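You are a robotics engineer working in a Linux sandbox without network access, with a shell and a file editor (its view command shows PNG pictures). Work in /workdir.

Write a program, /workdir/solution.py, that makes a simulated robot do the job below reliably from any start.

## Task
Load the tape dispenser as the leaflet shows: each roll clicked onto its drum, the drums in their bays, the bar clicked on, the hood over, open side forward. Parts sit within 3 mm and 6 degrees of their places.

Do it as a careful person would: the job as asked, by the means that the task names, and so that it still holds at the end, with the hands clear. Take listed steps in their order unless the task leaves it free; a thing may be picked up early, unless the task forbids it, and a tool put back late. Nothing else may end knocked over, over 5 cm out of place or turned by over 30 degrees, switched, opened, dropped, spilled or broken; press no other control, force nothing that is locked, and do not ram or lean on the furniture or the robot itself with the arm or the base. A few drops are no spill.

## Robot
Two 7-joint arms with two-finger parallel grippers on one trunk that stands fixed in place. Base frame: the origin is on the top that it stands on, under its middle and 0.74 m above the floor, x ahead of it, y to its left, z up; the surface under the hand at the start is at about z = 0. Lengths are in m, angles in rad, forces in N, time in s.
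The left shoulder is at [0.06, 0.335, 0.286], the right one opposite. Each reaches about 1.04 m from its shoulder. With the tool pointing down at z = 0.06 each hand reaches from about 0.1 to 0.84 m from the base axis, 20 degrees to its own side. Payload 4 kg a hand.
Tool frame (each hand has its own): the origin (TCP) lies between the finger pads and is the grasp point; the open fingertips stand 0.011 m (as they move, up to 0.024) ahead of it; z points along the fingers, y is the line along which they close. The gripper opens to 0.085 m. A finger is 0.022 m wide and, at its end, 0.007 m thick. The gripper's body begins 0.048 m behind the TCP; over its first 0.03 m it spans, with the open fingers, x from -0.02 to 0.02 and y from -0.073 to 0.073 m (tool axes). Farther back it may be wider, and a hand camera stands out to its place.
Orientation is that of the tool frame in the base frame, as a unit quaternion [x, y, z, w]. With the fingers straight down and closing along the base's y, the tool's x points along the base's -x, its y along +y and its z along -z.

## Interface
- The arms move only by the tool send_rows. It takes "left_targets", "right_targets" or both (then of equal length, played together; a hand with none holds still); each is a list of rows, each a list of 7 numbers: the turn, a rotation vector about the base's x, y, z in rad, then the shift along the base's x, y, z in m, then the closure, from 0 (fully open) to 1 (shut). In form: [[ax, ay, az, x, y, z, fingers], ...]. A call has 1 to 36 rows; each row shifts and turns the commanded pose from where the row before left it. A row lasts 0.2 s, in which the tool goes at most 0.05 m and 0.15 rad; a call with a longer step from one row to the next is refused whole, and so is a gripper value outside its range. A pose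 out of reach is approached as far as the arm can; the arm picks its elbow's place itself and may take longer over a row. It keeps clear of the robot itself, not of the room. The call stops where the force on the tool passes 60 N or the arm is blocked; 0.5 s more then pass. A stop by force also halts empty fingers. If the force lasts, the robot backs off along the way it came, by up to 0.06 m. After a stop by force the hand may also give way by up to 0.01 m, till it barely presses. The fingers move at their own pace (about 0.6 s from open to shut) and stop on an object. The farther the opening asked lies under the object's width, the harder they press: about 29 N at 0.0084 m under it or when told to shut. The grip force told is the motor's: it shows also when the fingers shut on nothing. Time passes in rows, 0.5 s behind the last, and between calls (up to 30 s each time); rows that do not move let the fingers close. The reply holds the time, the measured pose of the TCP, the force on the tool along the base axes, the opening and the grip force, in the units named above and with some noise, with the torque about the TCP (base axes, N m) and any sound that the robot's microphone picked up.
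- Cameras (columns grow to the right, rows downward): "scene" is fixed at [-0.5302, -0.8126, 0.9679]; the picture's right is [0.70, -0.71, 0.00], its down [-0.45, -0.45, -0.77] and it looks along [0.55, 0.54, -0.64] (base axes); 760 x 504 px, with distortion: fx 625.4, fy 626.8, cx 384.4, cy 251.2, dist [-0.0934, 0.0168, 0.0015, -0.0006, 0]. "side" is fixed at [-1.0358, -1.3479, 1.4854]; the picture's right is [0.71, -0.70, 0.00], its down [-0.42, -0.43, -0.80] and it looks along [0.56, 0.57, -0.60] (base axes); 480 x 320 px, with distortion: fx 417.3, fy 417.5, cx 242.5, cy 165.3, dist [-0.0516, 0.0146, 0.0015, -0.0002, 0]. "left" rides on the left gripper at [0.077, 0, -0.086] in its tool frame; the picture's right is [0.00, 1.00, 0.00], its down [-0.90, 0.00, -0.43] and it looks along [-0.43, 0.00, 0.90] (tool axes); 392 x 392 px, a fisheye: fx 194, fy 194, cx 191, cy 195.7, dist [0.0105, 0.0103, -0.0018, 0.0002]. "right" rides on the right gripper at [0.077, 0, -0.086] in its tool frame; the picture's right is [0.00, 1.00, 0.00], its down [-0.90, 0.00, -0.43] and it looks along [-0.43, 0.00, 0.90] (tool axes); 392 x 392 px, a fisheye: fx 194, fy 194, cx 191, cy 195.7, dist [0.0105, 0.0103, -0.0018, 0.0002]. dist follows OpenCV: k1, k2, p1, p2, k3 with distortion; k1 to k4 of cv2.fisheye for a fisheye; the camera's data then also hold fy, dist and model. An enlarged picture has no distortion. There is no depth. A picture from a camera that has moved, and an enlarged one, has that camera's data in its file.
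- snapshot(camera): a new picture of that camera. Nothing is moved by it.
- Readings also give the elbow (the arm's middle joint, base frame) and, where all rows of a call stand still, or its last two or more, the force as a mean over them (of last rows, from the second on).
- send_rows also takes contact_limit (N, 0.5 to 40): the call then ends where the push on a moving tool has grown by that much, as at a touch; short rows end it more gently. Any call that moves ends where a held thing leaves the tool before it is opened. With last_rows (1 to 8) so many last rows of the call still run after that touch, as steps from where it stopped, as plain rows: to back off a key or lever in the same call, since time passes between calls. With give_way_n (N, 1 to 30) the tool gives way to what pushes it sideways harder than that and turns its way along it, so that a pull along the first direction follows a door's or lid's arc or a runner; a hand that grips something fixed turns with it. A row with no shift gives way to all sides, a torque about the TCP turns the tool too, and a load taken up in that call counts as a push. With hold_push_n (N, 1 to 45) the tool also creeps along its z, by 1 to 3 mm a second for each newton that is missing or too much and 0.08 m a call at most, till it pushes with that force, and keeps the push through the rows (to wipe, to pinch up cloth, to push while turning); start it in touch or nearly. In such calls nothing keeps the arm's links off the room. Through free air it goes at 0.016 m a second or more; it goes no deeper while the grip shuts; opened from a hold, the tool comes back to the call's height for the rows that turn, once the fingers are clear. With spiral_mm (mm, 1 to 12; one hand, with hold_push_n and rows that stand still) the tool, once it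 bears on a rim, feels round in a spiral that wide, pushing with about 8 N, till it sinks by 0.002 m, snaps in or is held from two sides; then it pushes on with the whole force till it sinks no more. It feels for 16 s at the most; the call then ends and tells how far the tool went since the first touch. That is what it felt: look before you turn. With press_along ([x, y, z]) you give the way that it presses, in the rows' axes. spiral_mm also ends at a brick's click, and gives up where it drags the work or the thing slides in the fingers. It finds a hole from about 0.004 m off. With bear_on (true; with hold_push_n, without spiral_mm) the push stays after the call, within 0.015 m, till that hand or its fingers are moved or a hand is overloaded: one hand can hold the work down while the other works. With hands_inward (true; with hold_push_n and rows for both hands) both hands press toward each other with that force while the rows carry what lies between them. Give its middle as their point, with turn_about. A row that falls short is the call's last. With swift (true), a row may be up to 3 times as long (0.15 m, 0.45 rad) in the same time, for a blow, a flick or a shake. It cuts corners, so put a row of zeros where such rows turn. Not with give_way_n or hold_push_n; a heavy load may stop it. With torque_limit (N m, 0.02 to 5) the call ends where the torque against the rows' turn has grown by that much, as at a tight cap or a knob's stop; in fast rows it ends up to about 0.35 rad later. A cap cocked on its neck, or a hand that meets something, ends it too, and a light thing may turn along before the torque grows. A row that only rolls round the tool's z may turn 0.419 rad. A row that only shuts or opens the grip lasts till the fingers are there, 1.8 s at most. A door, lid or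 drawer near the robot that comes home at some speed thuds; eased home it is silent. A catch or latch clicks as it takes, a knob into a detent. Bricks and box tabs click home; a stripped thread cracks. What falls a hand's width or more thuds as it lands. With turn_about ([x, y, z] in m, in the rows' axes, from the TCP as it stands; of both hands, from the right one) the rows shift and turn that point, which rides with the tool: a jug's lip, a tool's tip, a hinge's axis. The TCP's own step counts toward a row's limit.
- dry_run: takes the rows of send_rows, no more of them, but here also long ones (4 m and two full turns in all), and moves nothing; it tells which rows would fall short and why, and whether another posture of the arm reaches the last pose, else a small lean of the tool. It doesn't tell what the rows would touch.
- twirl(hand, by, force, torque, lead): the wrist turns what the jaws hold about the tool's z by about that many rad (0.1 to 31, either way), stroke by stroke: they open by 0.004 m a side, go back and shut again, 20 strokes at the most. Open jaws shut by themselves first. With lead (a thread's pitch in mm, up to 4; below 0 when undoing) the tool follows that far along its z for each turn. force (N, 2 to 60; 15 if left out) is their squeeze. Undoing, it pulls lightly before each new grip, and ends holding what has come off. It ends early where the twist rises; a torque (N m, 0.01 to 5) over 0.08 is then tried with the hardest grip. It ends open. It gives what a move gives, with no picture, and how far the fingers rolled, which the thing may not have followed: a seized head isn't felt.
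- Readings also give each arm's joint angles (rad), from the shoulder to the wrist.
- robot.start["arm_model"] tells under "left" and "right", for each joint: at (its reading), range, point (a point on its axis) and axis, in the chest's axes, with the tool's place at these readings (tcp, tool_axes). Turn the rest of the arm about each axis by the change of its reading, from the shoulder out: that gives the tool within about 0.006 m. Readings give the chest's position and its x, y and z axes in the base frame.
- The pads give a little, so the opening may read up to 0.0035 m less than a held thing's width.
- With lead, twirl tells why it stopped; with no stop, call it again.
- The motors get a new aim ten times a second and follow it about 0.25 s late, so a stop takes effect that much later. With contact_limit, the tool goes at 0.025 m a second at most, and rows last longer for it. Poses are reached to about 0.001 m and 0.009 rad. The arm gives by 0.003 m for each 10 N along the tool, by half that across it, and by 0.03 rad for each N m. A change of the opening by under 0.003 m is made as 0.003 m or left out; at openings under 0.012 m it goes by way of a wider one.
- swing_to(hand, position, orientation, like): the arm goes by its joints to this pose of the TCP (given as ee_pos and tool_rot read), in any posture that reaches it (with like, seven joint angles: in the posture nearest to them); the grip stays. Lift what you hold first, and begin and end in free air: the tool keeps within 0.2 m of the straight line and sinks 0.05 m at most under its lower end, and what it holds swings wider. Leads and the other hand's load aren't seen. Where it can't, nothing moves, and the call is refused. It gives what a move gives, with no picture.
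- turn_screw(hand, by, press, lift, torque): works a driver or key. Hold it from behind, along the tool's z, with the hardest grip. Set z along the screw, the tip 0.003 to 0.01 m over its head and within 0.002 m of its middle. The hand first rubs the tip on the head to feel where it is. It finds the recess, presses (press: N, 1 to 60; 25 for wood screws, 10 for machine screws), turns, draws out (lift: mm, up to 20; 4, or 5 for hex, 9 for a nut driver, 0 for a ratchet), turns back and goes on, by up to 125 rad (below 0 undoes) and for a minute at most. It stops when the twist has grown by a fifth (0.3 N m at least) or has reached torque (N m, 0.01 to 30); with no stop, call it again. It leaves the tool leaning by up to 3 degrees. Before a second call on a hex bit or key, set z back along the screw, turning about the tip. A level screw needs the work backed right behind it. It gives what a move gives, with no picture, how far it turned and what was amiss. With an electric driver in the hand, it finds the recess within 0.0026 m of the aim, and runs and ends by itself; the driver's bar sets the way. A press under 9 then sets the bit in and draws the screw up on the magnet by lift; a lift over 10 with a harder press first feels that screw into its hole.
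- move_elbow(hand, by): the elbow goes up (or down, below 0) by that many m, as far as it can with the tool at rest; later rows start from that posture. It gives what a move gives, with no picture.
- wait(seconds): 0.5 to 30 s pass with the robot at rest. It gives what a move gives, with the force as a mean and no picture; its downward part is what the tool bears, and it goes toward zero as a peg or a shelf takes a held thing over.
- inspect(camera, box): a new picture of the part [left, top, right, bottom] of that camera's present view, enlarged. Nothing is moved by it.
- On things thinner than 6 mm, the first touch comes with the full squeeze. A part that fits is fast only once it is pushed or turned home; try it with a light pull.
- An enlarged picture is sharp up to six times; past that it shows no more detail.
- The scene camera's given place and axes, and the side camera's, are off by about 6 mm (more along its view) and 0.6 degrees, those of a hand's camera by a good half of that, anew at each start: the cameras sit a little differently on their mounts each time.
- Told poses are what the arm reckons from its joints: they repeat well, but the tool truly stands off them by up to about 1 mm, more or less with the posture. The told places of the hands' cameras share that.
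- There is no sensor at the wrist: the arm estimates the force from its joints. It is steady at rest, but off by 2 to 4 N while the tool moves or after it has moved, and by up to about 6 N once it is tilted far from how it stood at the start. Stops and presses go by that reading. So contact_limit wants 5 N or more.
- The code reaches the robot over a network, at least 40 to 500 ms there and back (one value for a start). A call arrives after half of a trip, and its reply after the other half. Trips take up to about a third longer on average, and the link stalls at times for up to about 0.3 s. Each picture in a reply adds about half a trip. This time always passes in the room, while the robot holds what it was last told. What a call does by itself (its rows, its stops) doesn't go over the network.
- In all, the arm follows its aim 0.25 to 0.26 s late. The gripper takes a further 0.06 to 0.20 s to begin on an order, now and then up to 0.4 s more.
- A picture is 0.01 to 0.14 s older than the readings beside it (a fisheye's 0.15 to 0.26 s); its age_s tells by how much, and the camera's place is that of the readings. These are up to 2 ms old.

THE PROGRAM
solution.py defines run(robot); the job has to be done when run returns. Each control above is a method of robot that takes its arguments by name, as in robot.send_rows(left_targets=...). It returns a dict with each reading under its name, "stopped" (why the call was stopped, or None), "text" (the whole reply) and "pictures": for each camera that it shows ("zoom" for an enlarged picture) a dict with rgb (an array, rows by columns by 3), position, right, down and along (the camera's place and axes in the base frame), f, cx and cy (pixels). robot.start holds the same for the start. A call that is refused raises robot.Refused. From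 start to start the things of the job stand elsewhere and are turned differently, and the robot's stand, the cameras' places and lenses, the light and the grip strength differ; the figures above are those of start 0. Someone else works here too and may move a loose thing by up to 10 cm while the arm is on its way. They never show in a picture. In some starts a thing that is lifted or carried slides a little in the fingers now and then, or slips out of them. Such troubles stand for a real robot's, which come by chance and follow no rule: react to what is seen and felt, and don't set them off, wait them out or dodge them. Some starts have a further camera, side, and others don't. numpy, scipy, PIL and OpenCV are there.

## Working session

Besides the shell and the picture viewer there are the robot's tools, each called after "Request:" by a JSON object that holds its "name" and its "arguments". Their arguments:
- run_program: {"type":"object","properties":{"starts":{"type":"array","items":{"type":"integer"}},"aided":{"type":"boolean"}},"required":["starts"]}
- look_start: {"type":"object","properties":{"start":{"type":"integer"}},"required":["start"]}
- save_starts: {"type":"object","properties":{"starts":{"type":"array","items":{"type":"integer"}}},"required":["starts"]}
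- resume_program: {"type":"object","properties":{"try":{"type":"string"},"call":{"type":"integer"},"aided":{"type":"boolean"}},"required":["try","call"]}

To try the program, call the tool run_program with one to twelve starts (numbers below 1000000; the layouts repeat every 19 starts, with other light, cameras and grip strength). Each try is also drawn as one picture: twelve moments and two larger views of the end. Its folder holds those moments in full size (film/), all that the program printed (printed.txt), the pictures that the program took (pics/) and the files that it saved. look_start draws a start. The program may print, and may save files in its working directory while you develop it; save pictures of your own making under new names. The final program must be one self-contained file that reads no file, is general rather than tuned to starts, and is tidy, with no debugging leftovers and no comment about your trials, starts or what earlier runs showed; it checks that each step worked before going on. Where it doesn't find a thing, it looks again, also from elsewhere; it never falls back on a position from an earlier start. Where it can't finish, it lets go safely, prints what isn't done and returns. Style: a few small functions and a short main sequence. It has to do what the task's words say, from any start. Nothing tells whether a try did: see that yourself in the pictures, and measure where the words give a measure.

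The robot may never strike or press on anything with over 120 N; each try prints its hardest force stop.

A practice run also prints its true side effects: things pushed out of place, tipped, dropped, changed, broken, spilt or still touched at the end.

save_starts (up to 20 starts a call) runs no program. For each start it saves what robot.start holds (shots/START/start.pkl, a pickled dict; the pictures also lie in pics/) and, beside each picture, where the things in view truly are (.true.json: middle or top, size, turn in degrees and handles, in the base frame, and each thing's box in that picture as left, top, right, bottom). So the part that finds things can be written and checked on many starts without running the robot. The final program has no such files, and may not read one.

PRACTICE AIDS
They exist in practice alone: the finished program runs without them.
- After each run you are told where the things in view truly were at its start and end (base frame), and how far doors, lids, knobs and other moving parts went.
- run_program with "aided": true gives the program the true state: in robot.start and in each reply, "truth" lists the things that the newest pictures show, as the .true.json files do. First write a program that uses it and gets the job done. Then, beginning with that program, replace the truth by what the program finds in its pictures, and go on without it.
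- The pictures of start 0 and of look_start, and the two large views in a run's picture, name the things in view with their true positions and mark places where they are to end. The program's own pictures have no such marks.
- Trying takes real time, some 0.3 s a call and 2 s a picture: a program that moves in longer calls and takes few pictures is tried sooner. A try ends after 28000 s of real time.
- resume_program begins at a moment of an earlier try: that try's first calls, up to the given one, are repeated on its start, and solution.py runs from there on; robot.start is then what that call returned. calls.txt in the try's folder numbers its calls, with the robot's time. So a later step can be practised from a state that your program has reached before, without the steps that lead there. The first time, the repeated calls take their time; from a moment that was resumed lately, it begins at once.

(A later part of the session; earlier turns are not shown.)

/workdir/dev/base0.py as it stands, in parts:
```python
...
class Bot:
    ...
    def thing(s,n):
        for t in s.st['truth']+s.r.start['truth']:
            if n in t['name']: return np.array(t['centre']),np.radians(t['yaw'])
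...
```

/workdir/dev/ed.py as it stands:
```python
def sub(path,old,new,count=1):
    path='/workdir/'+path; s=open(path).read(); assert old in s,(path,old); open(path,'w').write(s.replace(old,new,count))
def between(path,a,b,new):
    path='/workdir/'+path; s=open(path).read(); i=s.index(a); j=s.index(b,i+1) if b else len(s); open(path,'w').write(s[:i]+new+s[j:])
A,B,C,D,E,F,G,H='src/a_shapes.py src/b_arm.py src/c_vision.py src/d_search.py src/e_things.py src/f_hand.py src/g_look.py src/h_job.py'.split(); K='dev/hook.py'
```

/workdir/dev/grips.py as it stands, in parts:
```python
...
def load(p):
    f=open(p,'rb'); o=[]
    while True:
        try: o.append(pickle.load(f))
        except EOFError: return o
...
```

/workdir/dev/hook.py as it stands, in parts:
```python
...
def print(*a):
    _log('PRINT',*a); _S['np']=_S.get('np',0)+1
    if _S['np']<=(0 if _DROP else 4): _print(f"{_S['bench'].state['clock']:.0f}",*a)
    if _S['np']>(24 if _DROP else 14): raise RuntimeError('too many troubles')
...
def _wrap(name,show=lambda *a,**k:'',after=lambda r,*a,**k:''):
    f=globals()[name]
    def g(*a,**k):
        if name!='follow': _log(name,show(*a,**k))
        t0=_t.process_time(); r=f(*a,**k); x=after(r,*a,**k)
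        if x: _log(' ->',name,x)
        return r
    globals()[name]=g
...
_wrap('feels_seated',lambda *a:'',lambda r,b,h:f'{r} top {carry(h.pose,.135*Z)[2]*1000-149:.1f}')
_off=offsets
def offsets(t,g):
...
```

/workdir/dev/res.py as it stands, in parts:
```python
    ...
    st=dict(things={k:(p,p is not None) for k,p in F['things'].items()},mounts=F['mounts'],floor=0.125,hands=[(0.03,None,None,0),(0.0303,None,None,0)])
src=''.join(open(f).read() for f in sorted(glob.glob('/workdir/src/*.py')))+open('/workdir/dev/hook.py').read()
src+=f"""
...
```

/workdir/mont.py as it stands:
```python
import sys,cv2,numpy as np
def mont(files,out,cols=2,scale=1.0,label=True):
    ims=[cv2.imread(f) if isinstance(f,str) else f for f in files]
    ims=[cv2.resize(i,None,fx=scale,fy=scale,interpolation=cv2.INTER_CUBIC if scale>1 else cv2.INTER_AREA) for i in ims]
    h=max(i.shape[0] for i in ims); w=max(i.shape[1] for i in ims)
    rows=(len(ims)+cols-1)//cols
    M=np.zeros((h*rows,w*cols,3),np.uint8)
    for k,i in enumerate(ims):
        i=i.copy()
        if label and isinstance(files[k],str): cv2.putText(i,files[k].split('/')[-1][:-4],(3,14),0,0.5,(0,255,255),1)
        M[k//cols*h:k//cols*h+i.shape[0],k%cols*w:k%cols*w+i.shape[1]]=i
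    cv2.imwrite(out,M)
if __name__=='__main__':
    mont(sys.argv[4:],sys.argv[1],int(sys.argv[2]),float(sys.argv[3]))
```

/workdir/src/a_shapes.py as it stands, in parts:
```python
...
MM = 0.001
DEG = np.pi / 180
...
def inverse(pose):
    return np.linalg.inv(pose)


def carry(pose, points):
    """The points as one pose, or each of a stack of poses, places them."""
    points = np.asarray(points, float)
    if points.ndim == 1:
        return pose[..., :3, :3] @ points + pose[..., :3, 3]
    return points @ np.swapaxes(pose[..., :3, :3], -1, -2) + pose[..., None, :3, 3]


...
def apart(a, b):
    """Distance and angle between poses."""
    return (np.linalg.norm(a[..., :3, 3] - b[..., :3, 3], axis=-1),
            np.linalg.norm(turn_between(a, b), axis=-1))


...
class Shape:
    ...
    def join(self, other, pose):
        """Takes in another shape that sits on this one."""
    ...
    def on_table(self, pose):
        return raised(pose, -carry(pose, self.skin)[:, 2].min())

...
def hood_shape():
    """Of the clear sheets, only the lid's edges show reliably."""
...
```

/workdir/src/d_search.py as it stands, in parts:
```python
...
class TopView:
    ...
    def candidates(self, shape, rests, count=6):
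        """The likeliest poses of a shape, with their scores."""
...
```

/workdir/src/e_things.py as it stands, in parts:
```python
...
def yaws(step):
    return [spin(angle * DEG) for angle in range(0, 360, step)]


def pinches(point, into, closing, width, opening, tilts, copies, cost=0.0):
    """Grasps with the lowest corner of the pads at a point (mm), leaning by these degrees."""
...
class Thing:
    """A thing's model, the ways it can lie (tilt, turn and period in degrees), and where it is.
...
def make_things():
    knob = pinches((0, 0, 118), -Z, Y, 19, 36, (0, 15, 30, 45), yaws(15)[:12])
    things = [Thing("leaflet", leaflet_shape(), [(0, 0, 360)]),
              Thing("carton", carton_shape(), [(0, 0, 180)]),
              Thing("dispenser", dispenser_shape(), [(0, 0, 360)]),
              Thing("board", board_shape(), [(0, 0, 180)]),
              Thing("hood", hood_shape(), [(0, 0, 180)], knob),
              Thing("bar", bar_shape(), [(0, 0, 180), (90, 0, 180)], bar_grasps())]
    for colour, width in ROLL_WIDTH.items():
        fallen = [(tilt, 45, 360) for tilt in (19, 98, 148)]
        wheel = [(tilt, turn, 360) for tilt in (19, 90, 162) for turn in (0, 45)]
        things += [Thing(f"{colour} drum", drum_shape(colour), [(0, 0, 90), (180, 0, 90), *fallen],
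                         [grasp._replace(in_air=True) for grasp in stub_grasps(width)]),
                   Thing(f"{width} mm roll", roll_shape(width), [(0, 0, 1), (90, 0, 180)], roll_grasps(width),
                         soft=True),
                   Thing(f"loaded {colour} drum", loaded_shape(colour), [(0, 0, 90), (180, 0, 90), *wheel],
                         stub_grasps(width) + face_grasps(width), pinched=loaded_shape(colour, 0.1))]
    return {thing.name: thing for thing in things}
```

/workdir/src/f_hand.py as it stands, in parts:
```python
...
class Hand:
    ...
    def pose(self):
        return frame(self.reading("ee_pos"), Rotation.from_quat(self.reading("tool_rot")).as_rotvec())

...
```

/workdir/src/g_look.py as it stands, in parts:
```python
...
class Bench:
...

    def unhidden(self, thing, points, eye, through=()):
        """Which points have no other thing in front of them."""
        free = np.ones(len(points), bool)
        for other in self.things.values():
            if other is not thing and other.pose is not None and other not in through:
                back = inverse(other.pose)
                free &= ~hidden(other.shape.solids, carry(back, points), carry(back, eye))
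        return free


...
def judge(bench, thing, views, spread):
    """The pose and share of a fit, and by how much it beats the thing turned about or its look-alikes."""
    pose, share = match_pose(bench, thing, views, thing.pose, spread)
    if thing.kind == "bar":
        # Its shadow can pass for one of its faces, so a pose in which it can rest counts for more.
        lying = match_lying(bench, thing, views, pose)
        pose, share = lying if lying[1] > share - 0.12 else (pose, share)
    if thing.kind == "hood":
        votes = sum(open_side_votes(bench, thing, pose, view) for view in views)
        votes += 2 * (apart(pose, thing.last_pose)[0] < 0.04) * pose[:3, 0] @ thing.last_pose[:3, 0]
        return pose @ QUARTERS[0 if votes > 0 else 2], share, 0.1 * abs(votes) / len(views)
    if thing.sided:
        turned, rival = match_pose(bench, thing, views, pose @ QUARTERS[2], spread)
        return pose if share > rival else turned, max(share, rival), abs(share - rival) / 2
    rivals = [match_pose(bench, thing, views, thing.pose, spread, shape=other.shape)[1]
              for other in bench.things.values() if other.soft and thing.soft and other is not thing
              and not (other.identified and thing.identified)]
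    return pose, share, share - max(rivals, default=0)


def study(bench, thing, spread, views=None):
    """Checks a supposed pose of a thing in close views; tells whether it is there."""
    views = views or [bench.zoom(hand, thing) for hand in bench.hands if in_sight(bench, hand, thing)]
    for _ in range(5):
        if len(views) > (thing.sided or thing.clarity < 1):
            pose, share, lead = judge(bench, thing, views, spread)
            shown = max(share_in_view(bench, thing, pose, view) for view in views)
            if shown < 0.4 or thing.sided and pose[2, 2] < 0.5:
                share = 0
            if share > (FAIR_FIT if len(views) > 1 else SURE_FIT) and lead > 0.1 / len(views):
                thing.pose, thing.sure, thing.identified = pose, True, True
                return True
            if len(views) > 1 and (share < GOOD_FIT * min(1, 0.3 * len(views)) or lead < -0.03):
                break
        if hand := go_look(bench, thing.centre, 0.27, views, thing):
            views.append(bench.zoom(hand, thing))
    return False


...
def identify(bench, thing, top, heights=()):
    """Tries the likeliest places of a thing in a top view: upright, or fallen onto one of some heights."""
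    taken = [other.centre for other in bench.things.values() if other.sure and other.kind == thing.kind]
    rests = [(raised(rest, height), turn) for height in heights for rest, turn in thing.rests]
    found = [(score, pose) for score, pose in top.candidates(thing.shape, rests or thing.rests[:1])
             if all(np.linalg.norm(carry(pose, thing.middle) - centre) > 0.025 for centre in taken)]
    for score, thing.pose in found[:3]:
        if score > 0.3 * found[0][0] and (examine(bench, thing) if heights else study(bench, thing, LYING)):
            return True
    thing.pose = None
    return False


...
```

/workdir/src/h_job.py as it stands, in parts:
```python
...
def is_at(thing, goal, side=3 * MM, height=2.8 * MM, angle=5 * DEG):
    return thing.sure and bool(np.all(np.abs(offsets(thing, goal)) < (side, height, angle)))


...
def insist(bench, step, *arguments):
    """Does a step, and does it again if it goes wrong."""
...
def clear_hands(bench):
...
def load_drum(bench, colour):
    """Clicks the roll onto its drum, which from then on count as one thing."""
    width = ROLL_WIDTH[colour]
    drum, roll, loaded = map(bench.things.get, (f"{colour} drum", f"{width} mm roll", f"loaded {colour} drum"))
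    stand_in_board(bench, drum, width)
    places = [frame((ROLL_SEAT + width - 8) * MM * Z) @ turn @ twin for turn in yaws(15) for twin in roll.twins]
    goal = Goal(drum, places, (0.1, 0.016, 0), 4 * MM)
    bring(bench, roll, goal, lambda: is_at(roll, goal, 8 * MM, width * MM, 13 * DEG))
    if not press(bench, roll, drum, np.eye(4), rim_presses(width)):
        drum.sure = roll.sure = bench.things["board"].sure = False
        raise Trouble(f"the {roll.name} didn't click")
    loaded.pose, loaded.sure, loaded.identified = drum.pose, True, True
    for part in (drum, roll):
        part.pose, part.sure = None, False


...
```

```bash
cd /workdir && awk '$1>=1230 && $1<=1400' runs/059_start110/log.txt | grep -v -E 'travel|judge|cands|\* [lr]' | cut -c1-165 | awk '!/fit#/ || (NR%3==0)' | head -60; n=$(grep 'fit#.* bar' runs/059_start110/log.txt | tail -1 | sed 's/.*fit#\([0-9]*\).*/\1/'); echo $n; python3 mont.py view/m.png 2 1 runs/059_start110/f$n.jpg runs/059_start110/f$((n-10)).jpg
```

```text
 1231.6 sink off [ 0.19  0.35 82.05] [-0.32  0.15  0.12]
 1239.1  -> sink True off [ 0.09 -0.15  0.05] [0.11 0.3  0.14] F [-0.5, 1.5, 0.9]
 1239.1 locate_load 31.3 31.4
 1242.6 sink off [ 0.04 -0.56 28.32] [-0.32 -0.2  -0.02]
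 1245.7  -> sink True off [ 0.44 -0.46  0.82] [ 0.21  0.36 -0.03] F [1.3, -1.2, 3.0]
 1246.7   width right 31.3/31.7 -> 46.5/0.0
 1249.8   fit#212 loaded blue drum r1 share 0.73 d [ 0.16 -1.04 -1.79] 0.9deg err [-0.02 -1.82 -0.19] tilt 90.4/90 yaw -140.0/40.0 0.1s
 1249.8   offsets loaded blue drum 1.0 -1.8 0.1
 1249.8   offsets bar 494.0 -52.8 10.4
 1249.8 pick bar
 1249.8 pick hood
 1262.4   fit#214 hood r1 share 0.68 d [0.03 0.41 0.63] 0.1deg err [-0.11 -1.26  0.39] tilt 0.2/0 yaw 49.2/49.0 0.1s
 1265.2   hold off [ 1.13  0.24 -0.55] [ 1.35  0.17 -0.02  2.31  0.01  0.67 -2.1 ]
 1266.3   width right 36.3/0.1 -> 19.5/33.1
 1270.0 set_down right
 1282.9 locate_load 19.5 33.0
 1282.9   fit#219 hood r1 share 0.49 d [-0.54  0.46 -1.07] 0.8deg err [ 0.3  -0.57  0.02] tilt 1.2/1 yaw 134.7/134.0 0.1s
 1284.8 DROP hood [0.12 0.05 0.13] 1deg
 1287.4 PRINT the hood slipped out; trying again
 1287.4   offsets bar 494.0 -52.8 10.4
 1287.4 pick bar
 1305.2   fit#221 bar l1 share 0.95 d [ 1.82 -0.7   0.35] 0.3deg err [ 0.39 -0.23  0.87] tilt 0.1/0 yaw 140.1/140.0 0.1s
 1310.4   hold off [0.6  0.34 0.27] [1.66 0.78 0.01 1.69 0.   0.67 2.19]
 1311.5   width left 29.5/0.0 -> 16.1/32.9
 1314.3    ! send_rows stopped in row 4 (left hand): the held thing left the tool; the commanded pose is now the   
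 1314.3 PRINT the bar slipped out; trying again
 1316.5 find bar
 1316.5 study bar [ 0.02 -0.16  0.07]
 1316.5   fit#224 bar r1 share 0.76 d [-16.62   2.     0.56] 0.5deg err [-0.94 -0.27  0.56] tilt 0.1/0 yaw 139.1/139.0 0.1s
 1316.5   fit#227 bar r1 share 0.54 d [-6.31 -4.03  1.71] 0.7deg err [ 9.37 -6.3  17.71] tilt 89.5/0 yaw 139.1/139.0 0.1s
 1316.5  -> study True
 1316.5   offsets bar 496.4 -52.8 9.6
 1316.5 pick bar
 1319.1   width left 0.0/26.6 -> 28.8/0.2
 1324.4   fit#229 bar l1 share 0.97 d [-0.31  0.27  0.08] 0.1deg err [-0.03  0.35  0.65] tilt 0.3/0 yaw 139.3/139.0 0.1s
 1327.4   hold off [-0.36  0.05 -0.21] [ 1.65  0.79 -0.    1.67  0.01  0.68  2.2 ]
 1328.7   width left 28.8/0.1 -> 16.1/32.8
 1332.4 put bar left
 1332.4  -> follow NO WAY
 1347.0 locate_load 16.1 33.3
 1347.0   fit#230 bar l1 share 0.97 d [ 0.05 -0.53 -1.45] 0.2deg err [-0.12 -0.74  0.9 ] tilt 0.4/1 yaw -50.6/-51.0 0.1s
 1348.7 DROP bar [0.35 0.21 0.14] 0deg
 1351.2 sink off [-0.27 -0.07 63.77] [-0.27 -0.25 -0.27]
 1357.0 PRINT the bar slipped out; trying again
 1359.1 find bar
 1359.1 study bar [0.35 0.21 0.08]
 1361.7   fit#234 bar l1 share 0.00 d [0. 0. 0.] 0.0deg err [ -2.16   1.43 -52.  ] tilt 0.0/0 yaw -50.4/-50.0 0.0s
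 1361.7   fit#237 bar l1 share 0.66 d [11.54  9.64  0.01] 0.1deg err [  9.38  11.07 -35.99] tilt 90.1/0 yaw -50.4/-50.0 0.1s
 1361.7  -> study True
 1361.7   offsets bar 3.2 10.7 2.6
 1361.7 pick bar
 1364.0   width right 0.0/26.2 -> 28.8/0.0
 1377.3   fit#239 bar r1 share 0.78 d [ 0.33 -0.2  -2.68] 0.0deg err [-0.77 -1.04  6.79] tilt 2.7/0 yaw -50.7/-50.0 0.1s
 1380.4   hold off [-0.33  0.47  0.7 ] [ 1.19  0.99  0.04  0.99  0.16  1.27 -2.1 ]
 1381.6   width right 28.8/0.0 -> 15.2/32.8
 1383.5    ! send_rows stopped in row 5 (right hand): the held thing left the tool; the commanded pose is now the  
 1383.5 PRINT the bar slipped out; trying again
 1385.4 find bar
 1385.4 study bar [0.35 0.21 0.08]
 1385.4   fit#242 bar l1 share 0.34 d [-11.37  -9.7    1.93] 1.6deg err [15.32 12.26 -2.07] tilt 0.0/41 yaw -50.2/-50.0 0.0s
308
```

View /workdir/view/m.png

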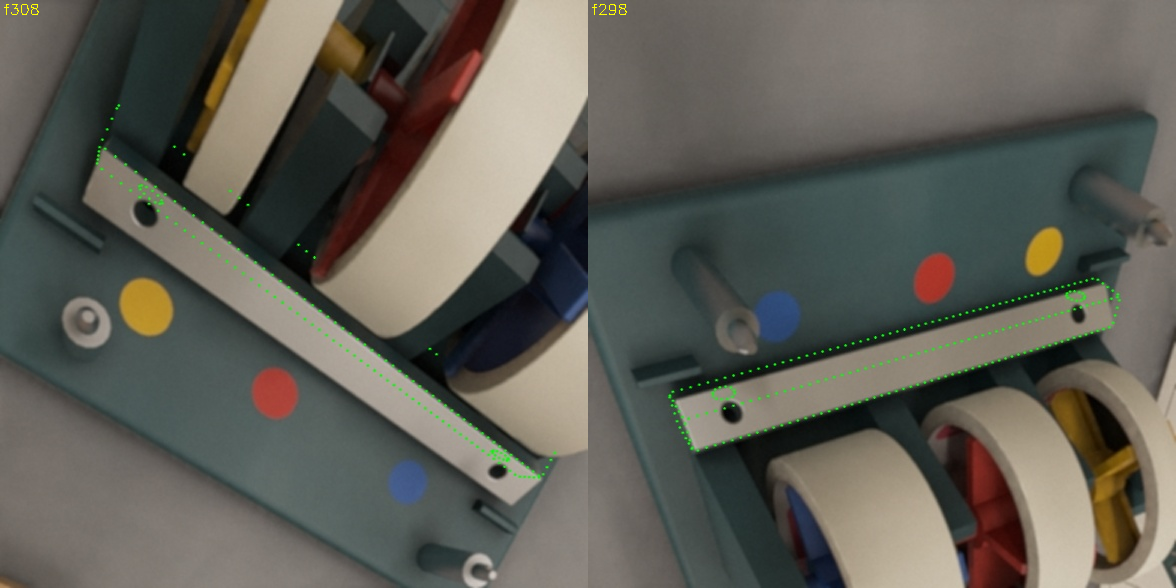

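```bash
cd /workdir && python3 - <<'E'
import glob,re,collections
C=collections.Counter();N=collections.Counter()
for d in sorted(glob.glob('runs/0[3-5]*')):
    if any(k in d for k in('044_start52','044_start56')): continue
    try: L=open(d+'/log.txt').read().split('\n')
    except: continue
    stage=None;dropped=False;th=0
    for l in L:
        w=l.split()
        if len(w)<2: continue
        if w[1]=='hold': th=float(w[0]);dropped=False
        if w[1] in('pick','put','hand_over','set_down'): stage=w[1]; sub=''
        if w[1]=='locate_load': sub='+look'
        if w[1]=='sink': sub='+sink'
        if w[1]=='DROP': dropped=True
        if w[1]=='pick': N[' '.join(w[2:]).replace('yellow ','').replace('red ','').replace('blue ','')]+=1
        m=re.search('PRINT the (.*) slipped',l)
        if m and not dropped: C[(re.sub('yellow |red |blue ','',m[1]),stage+sub)]+=1
for k in sorted(C): print(k,C[k])
print(N)
E
```

```text
('12 mm roll', 'put+look') 5
('24 mm roll', 'put+look') 7
('36 mm roll', 'put+look') 10
('36 mm roll', 'set_down+look') 1
('bar', 'hand_over') 1
('bar', 'pick') 10
('bar', 'put') 2
('drum', 'pick') 4
('drum', 'put') 2
('drum', 'put+sink') 1
('hood', 'pick') 3
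('loaded drum', 'hand_over') 1
('loaded drum', 'pick') 9
('loaded drum', 'put') 2
Counter({'loaded drum': 238, 'bar': 129, '24 mm roll': 121, '36 mm roll': 98, 'drum': 97, '12 mm roll': 81, 'hood': 75})
```

```bash
cd /workdir && cat > /tmp/a.py <<'E'
import json,glob,numpy as np,collections
np.set_printoptions(suppress=True,precision=2,linewidth=200)
A=collections.defaultdict(list)
for s in range(19):
    T={}
    ls=[]
    for f in glob.glob(f'/workdir/shots/{s}/pics/*.true.json'):
        d=json.load(open(f))
        for t in (d if isinstance(d,list) else d['things']):
            if 'centre' not in t: continue
            T[(t['name'],tuple(t['centre']))]=t
    L=min((t for t in T.values() if t['name']=='leaflet'),key=lambda t:abs(t['centre'][1]))
    a=np.radians(L['yaw']);R=np.array([[np.cos(a),np.sin(a)],[-np.sin(a),np.cos(a)]])
    c=np.array(L['centre'][:2])
    A['base'].append(R@-c)
    for t in T.values():
        if t is not L: A[t['name']].append(R@(np.array(t['centre'][:2])-c))
for k,v in A.items(): v=np.array(v); print(k,len(v),v.min(0),v.max(0))
E
python3 /tmp/a.py; python3 mont.py view/m.png 3 0.66 shots/{2,5,7,9,12,16}/pics/000_scene.png
```

```text
base 19 [-0.32 -0.61] [ 0.51 -0.3 ]
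bench tape dispenser 19 [-0.11 -0.38] [ 0.15 -0.23]
yellow drum 19 [-0.48 -0.31] [-0.29  0.01]
red drum 19 [-0.4  -0.41] [0.02 0.07]
blue drum 19 [-0.29 -0.42] [-0.05 -0.1 ]
clear dust hood 19 [ 0.16 -0.43] [ 0.5  -0.06]
narrow tape roll 19 [-0.52 -0.53] [ 0.05 -0.37]
medium tape roll 19 [-0.34 -0.58] [ 0.04 -0.33]
wide tape roll 19 [ 0.02 -0.58] [ 0.44 -0.2 ]
tape rest bar 19 [ 0.1  -0.48] [ 0.53 -0.22]
loading board 16 [-0.4  -0.26] [-0.23 -0.14]
sealed tape carton 7 [-0.56 -0.04] [-0.45  0.08]
```

View /workdir/view/m.png

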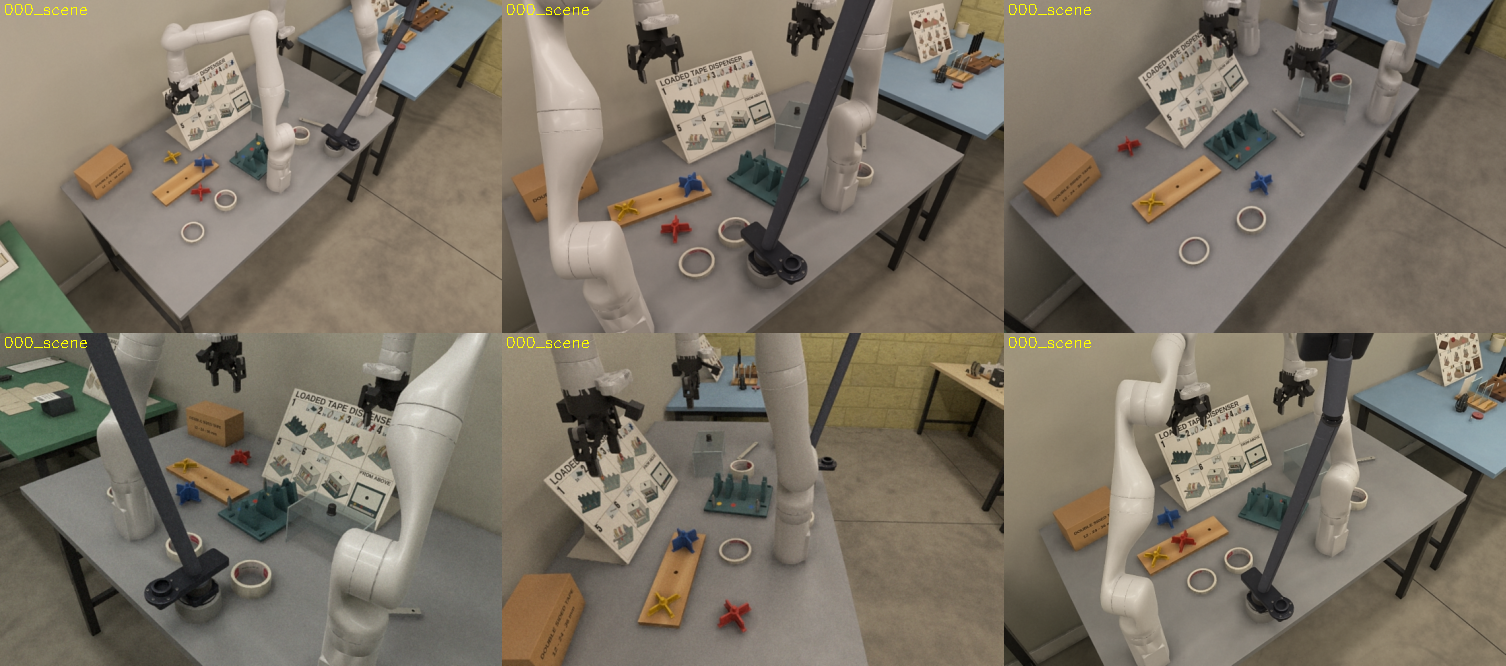

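```bash
cd /workdir && cp -r src dev/src_v2 && cat > /tmp/e.py <<'E'
exec(open('/workdir/dev/ed.py').read())
sub(E,'Thing("hood", hood_shape(), [(0, 0, 180)], knob)','Thing("hood", hood_shape(), [(0, 0, 180), (90, 0, 360)], knob)')
sub(E,'knob = pinches((0, 0, 118), -Z, Y, 19, 36, (0, 15, 30, 45), yaws(15)[:12])','knob = pinches((0, 0, 118), -Z, Y, 19, 36, (0, 15, 30, 45, 58), yaws(15)[:12])')
sub(G,'if shown < 0.4 or thing.sided and pose[2, 2] < 0.5:','if shown < 0.4 or thing.sided and pose[2, 2] < -0.2:')
sub(G,'''        votes += 2 * (apart(pose, thing.last_pose)[0] < 0.04) * pose[:3, 0] @ thing.last_pose[:3, 0]
''','''        keeps_heading = apart(pose, thing.last_pose)[0] < 0.04 or pose[2, 2] < 0.5
        votes += 2 * keeps_heading * pose[:3, 0] @ thing.last_pose[:3, 0]
''')
sub(G,'''    found = [(score, pose) for score, pose in top.candidates(thing.shape, rests or thing.rests[:1])
             if all(np.linalg.norm(carry(pose, thing.middle) - centre) > 0.025 for centre in taken)]
''','''    found = [(score, pose) for score, pose in top.candidates(thing.shape, rests or thing.rests[:1], 15)
             if bench.on_table(pose[:3, 3])
             and all(np.linalg.norm(carry(pose, thing.middle) - centre) > 0.025 for centre in taken)]
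''')
sub(G,'''    def unhidden(self''','''    def on_table(self, point):
        """Whether a point is over this table, which lies about the leaflet, and not over a neighbour's."""
        x, y, _ = carry(inverse(self.things["leaflet"].pose), point)
        return abs(x) < 0.72 and -0.75 < y < 0.2

    def unhidden(self''')
sub(H,'is_at(roll, goal, 8 * MM, width * MM, 13 * DEG)','is_at(roll, goal, 5.5 * MM, width * MM, 13 * DEG)')
sub('dev/hook.py',"_off=offsets","_wrap('open_side_votes',lambda *a:'',lambda r,*a:f'{r:.2f}')\n_off=offsets")
E
python3 /tmp/e.py; cat > dev/body.py <<'E'
def body(b):
    insist(b,fit_hood); clear_hands(b)
E
python3 dev/res.py 059_start111 1043.1 dev/body.py
```

```text
059_start111 call 529 at 1043.1
```

Request:
{"name": "resume_program", "arguments": {"try": "059_start111", "call": 529, "aided": true}}

```text
start 111: the program ran to its end; ended at 1366 s after 156 calls; force stops 0; side effects: none; picture: runs/060_start111/film.png
truly, at the start (base frame, m): bench tape dispenser middle [0.298, -0.282, 0.042], turned 28.0 degrees; yellow drum middle [0.35, 0.165, 0.023], turned -89.0 degrees; red drum middle [0.351, 0.063, 0.029], turned -89.0 degrees; blue drum middle [0.478, 0.052, 0.031], turned -55.0 degrees; clear dust hood middle [0.351, -0.492, 0.068], turned -8.0 degrees; narrow tape roll middle [0.187, 0.093, 0.006], turned -23.0 degrees; medium tape roll middle [0.181, -0.043, 0.012], turned -176.0 degrees; wide tape roll middle [0.155, -0.557, 0.018], turned 163.0 degrees; tape rest bar middle [0.32, -0.741, 0.006], turned -112.0 degrees; leaflet middle [0.594, -0.228, 0.133], turned -86.0 degrees; loading board middle [0.351, 0.063, 0.007], turned -89.0 degrees
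truly, at the end (base frame, m): bench tape dispenser middle [0.298, -0.282, 0.042], turned 28.0 degrees; yellow drum middle [0.237, -0.296, 0.07], turned 118.0 degrees; red drum middle [0.279, -0.273, 0.07], turned 118.0 degrees; blue drum middle [0.332, -0.245, 0.07], turned -62.0 degrees; clear dust hood middle [0.289, -0.267, 0.082], turned 28.0 degrees; narrow tape roll middle [0.237, -0.296, 0.07], turned -62.0 degrees; medium tape roll middle [0.279, -0.273, 0.07], turned 118.0 degrees; wide tape roll middle [0.332, -0.245, 0.07], turned -62.0 degrees; tape rest bar middle [0.33, -0.344, 0.058], turned 28.0 degrees; leaflet middle [0.594, -0.228, 0.133], turned -86.0 degrees; sealed tape carton middle [0.61, 0.28, 0.055], turned -84.0 degrees; loading board middle [0.354, 0.063, 0.007], turned -89.0 degrees
1151 the hood can't be found; beginning the step anew
1269 the hood can't be made out in the hand; trying again
1273 the hood can't be made out in the hand; trying again
1277 the hood can't be made out in the hand; trying again
troubles 4
```

```bash
cd /workdir && grep -v -E 'travel|\* [lr]' runs/060_start111/log.txt | cut -c1-170 | awk '!/fit#/ || (NR%3==0) || $1>1230' | head -120
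```

```text
 1043.1 find hood
 1083.3   cands [(0.245, 0.07, -0.95), (0.224, 0.71, -0.97), (0.221, 0.13, -0.91), (0.22, 0.29, -1.1)] 10.7s
 1083.3 examine hood [ 0.12 -1.    0.06]
 1110.2   fit#3 hood r3 share 0.30 d [2.19 1.22 5.36] 15.8deg err [-240.1  -430.08   12.21] tilt 113.5/90 yaw 0.3/-7.0 0.1s
 1110.2   fit#6 hood r3 share 0.21 d [-1.58 -4.14  8.24] 9.1deg err [-246.25 -405.17   46.32] tilt 84.3/90 yaw 35.2/-7.0 0.1s
 1110.2   fit#9 hood r3 share 0.29 d [ 7.6  -0.57  4.66] 14.1deg err [-240.99 -425.68   18.16] tilt 122.9/90 yaw 0.1/-7.0 0.1s
 1110.2 study hood [ 0.1  -1.02  0.07]
 1110.2 judge 
 1110.2   fit#10 hood r3 share 0.30 d [0.64 4.31 5.73] 9.5deg err [-240.24 -425.79   17.85] tilt 122.9/90 yaw -0.1/-7.0 0.1s
 1110.2 open_side_votes 
 1110.2  -> open_side_votes -0.02
 1110.2 open_side_votes 
 1110.2  -> open_side_votes -0.88
 1110.2 open_side_votes 
 1110.2  -> open_side_votes 0.77
 1110.2  -> judge 0.30 0.06
 1110.2  -> study False
 1110.2 examine hood [ 0.17 -0.96  0.06]
 1129.4   fit#13 hood r3 share 0.40 d [13.71  0.34 10.85] 8.3deg err [-148.24 -371.23   13.47] tilt 138.2/90 yaw 0.6/-7.0 0.1s
 1129.4   fit#16 hood r3 share 0.35 d [-16.07  -1.13   3.25] 11.7deg err [-194.   -382.23   12.6 ] tilt 148.2/90 yaw 179.6/-7.0 0.1s
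 1129.4   fit#19 hood r3 share 0.35 d [ 4.44  1.12 32.44] 13.8deg err [-192.02 -361.48   37.05] tilt 90.2/90 yaw 45.9/-7.0 0.1s
 1129.4 study hood [ 0.19 -0.96  0.07]
 1129.4 judge 
 1129.4   fit#20 hood r3 share 0.41 d [ 6.77  0.04 -0.31] 0.2deg err [-144.82 -370.85   13.56] tilt 138.2/90 yaw 0.5/-7.0 0.1s
 1129.4 open_side_votes 
 1129.4  -> open_side_votes 0.72
 1129.4 open_side_votes 
 1129.4  -> open_side_votes 0.00
 1129.4 open_side_votes 
 1129.4  -> open_side_votes 0.17
 1129.4  -> judge 0.41 0.10
 1129.4  -> study False
 1129.4 examine hood [0.58 0.5  0.06]
 1142.1   MOVED leaflet [  -5. 1198.    0.]
 1150.9   fit#22 hood l3 share 0.18 d [-1.4   0.17 87.46] 3.1deg err [ 241.57 1106.67   54.22] tilt 128.2/90 yaw 5.1/-7.0 0.1s
 1150.9   fit#25 hood l3 share 0.17 d [-13.79   2.97  58.6 ] 7.9deg err [ 229.72 1104.54   48.02] tilt 131.8/90 yaw 3.5/-7.0 0.1s
 1150.9   fit#28 hood l3 share 0.12 d [-3.42 -2.37 12.39] 2.8deg err [ 226.04 1044.86    8.82] tilt 90.2/90 yaw -128.6/-7.0 0.1s
 1150.9 study hood [0.57 0.53 0.12]
 1150.9 judge 
 1150.9 open_side_votes 
 1150.9  -> open_side_votes 0.05
 1150.9 open_side_votes 
 1150.9  -> open_side_votes -0.19
 1150.9 open_side_votes 
 1150.9  -> open_side_votes 0.07
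 1150.9  -> judge 0.18 0.02
 1150.9  -> study False
 1150.9 PRINT the hood can't be found; beginning the step anew
 1150.9 find hood
 1169.8   MOVED leaflet [    5. -1198.     0.]
 1189.6   cands [(0.254, 0.48, 0.48), (0.227, 0.34, -0.52), (0.219, 0.37, 0.71), (0.216, 0.33, 0.33)] 9.8s
 1189.6 examine hood [0.45 0.55 0.06]
 1211.0   MOVED leaflet [  -5. 1198.    0.]
 1219.0   fit#33 hood l3 share 0.25 d [5.59 0.85 4.48] 8.1deg err [  95.95 1118.95   17.61] tilt 164.0/90 yaw 90.8/-7.0 0.1s
 1219.0   fit#36 hood l3 share 0.29 d [-6.2   9.45 19.42] 4.8deg err [ 116.56 1097.68   34.31] tilt 99.4/90 yaw 2.6/-7.0 0.1s
 1219.0   fit#39 hood l3 share 0.18 d [ 0.47  0.72 37.62] 3.9deg err [ 114.31 1135.33   17.46] tilt 107.6/90 yaw 153.0/-7.0 0.1s
 1219.0 study hood [0.45 0.6  0.07]
 1219.0 judge 
 1219.0   fit#40 hood l3 share 0.31 d [-1.46 -0.11  9.16] 6.4deg err [ 108.85 1186.4    21.71] tilt 77.2/90 yaw 2.7/-7.0 0.1s
 1219.0 open_side_votes 
 1219.0  -> open_side_votes 0.00
 1219.0 open_side_votes 
 1219.0  -> open_side_votes -0.09
 1219.0 open_side_votes 
 1219.0  -> open_side_votes -0.07
 1219.0  -> judge 0.31 0.06
 1219.0  -> study False
 1219.0 examine hood [ 0.33 -0.59  0.06]
 1224.4   MOVED leaflet [    5. -1198.     0.]
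 1235.7   fit#41 hood r3 share 0.57 d [ 1.74 -2.07 -0.31] 0.6deg err [-0.44  2.   -0.31] tilt 90.4/90 yaw -7.2/-7.0 0.1s
 1235.7   fit#42 hood r3 share 0.56 d [-1.1  -1.16  1.05] 3.9deg err [-0.39  2.   -0.34] tilt 90.4/90 yaw -7.2/-7.0 0.1s
 1235.7   fit#43 hood r3 share 0.56 d [-0.94 -1.14 -0.23] 3.1deg err [-0.39  2.   -0.34] tilt 90.4/90 yaw -7.2/-7.0 0.1s
 1235.7   fit#44 hood r3 share 0.57 d [-1.81 -0.82  0.84] 2.0deg err [-0.39  1.99 -0.32] tilt 90.4/90 yaw -7.2/-7.0 0.1s
 1235.7   fit#45 hood r3 share 0.56 d [-0.33 -1.22  1.72] 1.9deg err [-0.4   1.99 -0.31] tilt 90.4/90 yaw -7.2/-7.0 0.1s
 1235.7   fit#46 hood r3 share 0.56 d [-2.62 -0.91  0.43] 2.6deg err [-0.38  2.   -0.33] tilt 90.4/90 yaw -7.2/-7.0 0.1s
 1235.7   fit#47 hood r3 share 0.57 d [-2.07 -0.86  0.45] 2.2deg err [-0.38  2.   -0.32] tilt 90.4/90 yaw -7.2/-7.0 0.1s
 1235.7   fit#48 hood r3 share 0.57 d [-1.78 -1.25  2.39] 1.8deg err [-0.4   1.99 -0.31] tilt 90.4/90 yaw -7.2/-7.0 0.1s
 1235.7   fit#49 hood r3 share 0.57 d [-1.16 -1.75 -0.79] 3.7deg err [-0.39  2.   -0.34] tilt 90.4/90 yaw -7.2/-7.0 0.1s
 1235.7 study hood [ 0.34 -0.59  0.05]
 1235.7 judge 
 1235.7   fit#50 hood r3 share 0.56 d [-0.   -0.    0.04] 0.0deg err [-0.4   1.99 -0.28] tilt 90.4/90 yaw -7.2/-7.0 0.1s
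 1235.7 open_side_votes 
 1235.7  -> open_side_votes 1.26
 1235.7 open_side_votes 
 1235.7  -> open_side_votes 1.30
 1235.7 open_side_votes 
 1235.7  -> open_side_votes 0.95
 1235.7  -> judge 0.56 0.18
 1235.7  -> study True
 1235.7   offsets hood 323.6 -27.1 95.9
 1235.7 pick hood
 1240.3   width right 0.0/22.9 -> 35.9/0.1
 1245.3   fit#51 hood r1 share 0.71 d [-0.44  0.5   0.7 ] 1.0deg err [-0.84  2.5   0.42] tilt 90.1/90 yaw -6.8/-7.0 0.1s
 1245.3   fit#52 hood r1 share 0.70 d [-0.44  0.55  0.64] 1.1deg err [-0.84  2.55  0.36] tilt 90.1/90 yaw -6.9/-7.0 0.0s
 1245.3   fit#53 hood r1 share 0.71 d [-0.43  0.52  0.65] 1.1deg err [-0.83  2.51  0.37] tilt 90.0/90 yaw -6.9/-7.0 0.0s
 1247.3   fit#54 hood r1 share 0.75 d [ 0.06 -0.4   0.54] 0.4deg err [-0.78  2.1   0.95] tilt 89.9/90 yaw -6.7/-7.0 0.1s
 1249.7   hold off [-0.07 -0.02  0.93] [-1.16  1.04  0.01  1.26 -0.38  1.54 -0.38]
 1250.7   width right 35.9/0.1 -> 19.5/28.3
 1254.4 put hood right
 1268.8 locate_load 19.5 29.0
 1268.8   fit#55 hood r1 share 0.16 d [0.05 1.11 0.92] 0.7deg err [-19.42  40.06 -18.11] tilt 1.1/49 yaw 27.9/28.0 0.0s
 1268.8   fit#56 hood r1 share 0.17 d [-0.17  1.31  1.27] 0.6deg err [-19.65  40.27 -17.75] tilt 1.0/49 yaw 28.0/28.0 0.0s
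 1268.8   fit#57 hood r1 share 0.12 d [-2.32 -0.07 -0.2 ] 1.7deg err [-21.8   38.88 -19.23] tilt 1.3/49 yaw 28.8/28.0 0.0s
 1268.8   fit#58 hood r1 share 0.42 d [-16.33  30.91   3.87] 40.7deg err [-35.81  69.87 -15.16] tilt 40.2/49 yaw 28.2/28.0 0.0s
 1268.8 PRINT the hood can't be made out in the hand; trying again
 1270.1 put hood right
 1272.9 locate_load 19.5 29.0
 1272.9   fit#59 hood r1 share 0.13 d [1.   2.16 1.53] 2.3deg err [-17.94  40.46 -16.25] tilt 2.1/48 yaw 26.3/27.0 0.0s
 1272.9   fit#60 hood r1 share 0.17 d [-1.81  4.02  4.35] 0.4deg err [-20.75  42.32 -13.43] tilt 0.8/48 yaw 27.6/27.0 0.0s
 1272.9   fit#61 hood r1 share 0.31 d [ 10.9  -17.99   5.01] 15.3deg err [ -8.03  20.31 -12.77] tilt 15.5/48 yaw 29.4/27.0 0.0s
 1272.9   fit#62 hood r1 share 0.40 d [-16.05  31.1    4.47] 40.1deg err [-34.99  69.4  -13.31] tilt 39.9/48 yaw 28.0/27.0 0.0s
 1272.9 PRINT the hood can't be made out in the hand; trying again
 1274.2 put hood right
 1276.8 locate_load 19.5 29.0
 1276.8   fit#63 hood r1 share 0.12 d [0.15 1.51 1.29] 1.1deg err [-19.79  39.76 -16.33] tilt 1.1/47 yaw 27.6/28.0 0.0s
 1276.8   fit#64 hood r1 share 0.14 d [  6.03 -11.3  -12.63] 0.2deg err [-13.91  26.95 -30.25] tilt 0.3/47 yaw 28.5/28.0 0.0s
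 1276.8   fit#65 hood r1 share 0.44 d [ 12.74 -18.93   4.79] 15.4deg err [ -7.2   19.33 -12.83] tilt 15.4/47 yaw 29.1/28.0 0.0s
 1276.8   fit#66 hood r1 share 0.46 d [-16.56  30.31  10.61] 42.9deg err [-36.5   68.56  -7.  ] tilt 42.9/47 yaw 28.1/28.0 0.0s
 1276.8 PRINT the hood can't be made out in the hand; trying again
 1278.0 set_down right
```

```bash
cd /workdir && awk '$1>=1278' runs/060_start111/log.txt | grep -v -E 'travel|\* [lr]|open_side_votes $' | cut -c1-170 | head -40
```

```text
 1278.0 set_down right
 1300.5 locate_load 19.5 28.7
 1300.5   fit#67 hood r1 share 0.11 d [1.57 2.52 2.83] 0.6deg err [ 28.74  33.59 -14.1 ] tilt 0.8/45 yaw -39.9/-41.0 0.0s
 1300.5   fit#68 hood r1 share 0.14 d [2.36 3.15 3.89] 0.3deg err [ 29.53  34.22 -13.04] tilt 0.6/45 yaw -40.1/-41.0 0.0s
 1300.5   fit#69 hood r1 share 0.37 d [-13.94 -16.89   3.36] 14.4deg err [ 13.23  14.18 -13.57] tilt 14.2/45 yaw -40.9/-41.0 0.0s
 1300.5   fit#70 hood r1 share 0.65 d [-26.86 -32.4   13.58] 45.0deg err [ 0.31 -1.33 -3.36] tilt 44.9/45 yaw -40.7/-41.0 0.0s
 1302.9 sink off [ 0.21  0.21 65.25] [-0.2   0.26 -0.51]
 1308.7    ! send_rows stopped in row 26 (right hand): the force on the tool changed by as much as was asked; the  
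 1308.7  -> sink True off [0.41 0.71 5.85] [ 0.3  -0.52  0.15] F [1.7, -0.6, -4.0]
 1309.6   width right 19.5/29.1 -> 31.5/0.0
 1312.5   fit#71 hood r1 share 0.79 d [-1.38  0.45  2.5 ] 0.7deg err [ 0.01  1.85 -1.1 ] tilt 0.2/0 yaw -40.1/-41.0 0.1s
 1312.5   offsets hood 321.6 -14.9 68.3
 1312.5 pick hood
 1316.4   fit#72 hood r1 share 0.79 d [-0.24 -1.14  0.3 ] 0.6deg err [-0.23  0.71 -0.8 ] tilt 0.5/0 yaw -40.2/-41.0 0.1s
 1318.3   fit#73 hood r1 share 0.76 d [-0.26  0.14 -0.07] 0.8deg err [-0.49  0.85 -0.87] tilt 0.3/0 yaw -39.8/-41.0 0.0s
 1320.8   hold off [ 0.27 -0.52  0.28] [-0.79  0.36  0.    2.02 -0.    0.76 -1.47]
 1321.9   width right 35.7/0.1 -> 19.5/28.8
 1325.4 put hood right
 1330.5 locate_load 19.5 28.6
 1330.5   fit#74 hood r1 share 0.55 d [ 0.27 -0.16 -1.4 ] 0.5deg err [ 0.15  0.29 -1.37] tilt 0.9/1 yaw 27.5/27.0 0.0s
 1330.5   fit#75 hood r1 share 0.55 d [ 0.27 -0.15 -1.44] 0.5deg err [ 0.15  0.3  -1.41] tilt 0.9/1 yaw 27.5/27.0 0.0s
 1330.5   fit#76 hood r1 share 0.60 d [ 0.76 -0.57 -1.11] 0.2deg err [ 0.64 -0.13 -1.08] tilt 1.0/1 yaw 28.0/27.0 0.0s
 1330.5   fit#77 hood r1 share 0.60 d [ 0.76 -0.57 -1.12] 0.2deg err [ 0.64 -0.13 -1.09] tilt 1.0/1 yaw 28.0/27.0 0.0s
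 1330.5   fit#78 dispenser r1 share 0.41 d [ 0.65  0.09 -1.43] 0.3deg err [-0.44  0.01 -1.01] tilt 0.3/0 yaw 28.3/28.0 0.1s
 1330.5   fit#79 dispenser r1 share 0.41 d [ 0.61  0.12 -1.92] 0.3deg err [-0.48  0.04 -1.51] tilt 0.3/0 yaw 28.3/28.0 0.1s
 1333.4 sink off [-0.78 -0.28 42.38] [ 0.1  -0.34  0.09]
 1337.5  -> sink True off [-0.38 -0.38 -1.02] [0.23 0.11 0.09] F [2.3, 0.9, -3.4]
 1337.5 locate_load 19.5 28.9
 1337.5   fit#80 hood r1 share 0.64 d [ 0.16 -0.21  0.01] 0.3deg err [-0.58 -0.14 -1.58] tilt 0.2/1 yaw 28.7/28.0 0.0s
 1337.5   fit#81 hood r1 share 0.64 d [ 0.16 -0.21  0.01] 0.3deg err [-0.58 -0.14 -1.58] tilt 0.2/1 yaw 28.7/28.0 0.0s
 1337.5   fit#82 hood r1 share 0.61 d [ 0.43 -0.56  0.06] 0.5deg err [-0.31 -0.49 -1.52] tilt 0.5/1 yaw 28.7/28.0 0.0s
 1337.5   fit#83 hood r1 share 0.61 d [ 0.44 -0.56  0.06] 0.5deg err [-0.3  -0.49 -1.52] tilt 0.5/1 yaw 28.7/28.0 0.0s
 1337.5   fit#84 dispenser r1 share 0.41 d [-0.15  0.22 -0.33] 0.1deg err [-0.59  0.22 -1.34] tilt 0.3/0 yaw 28.3/28.0 0.1s
 1337.5   fit#85 dispenser r1 share 0.41 d [-0.16  0.22 -0.44] 0.1deg err [-0.6   0.23 -1.45] tilt 0.3/0 yaw 28.3/28.0 0.1s
 1340.4 sink off [ 0.13 -0.32 62.73] [ 0.11  0.02 -0.05]
 1346.2  -> sink True off [-0.67  0.28 -2.37] [ 0.11  0.02 -0.05] F [0.0, -1.0, -4.8]
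 1346.2 locate_load 19.5 28.4
 1346.2   fit#86 hood r1 share 0.63 d [ 0.07 -0.12  0.31] 0.1deg err [ 0.03 -0.27 -0.97] tilt 0.3/1 yaw 28.1/28.0 0.1s
 1346.2   fit#87 hood r1 share 0.62 d [ 0.07 -0.13  0.31] 0.1deg err [ 0.04 -0.27 -0.97] tilt 0.3/1 yaw 28.1/28.0 0.0s
 1346.2   fit#88 hood r1 share 0.62 d [ 0.26 -0.38  0.32] 0.4deg err [ 0.22 -0.52 -0.95] tilt 0.5/1 yaw 28.1/28.0 0.0s
```

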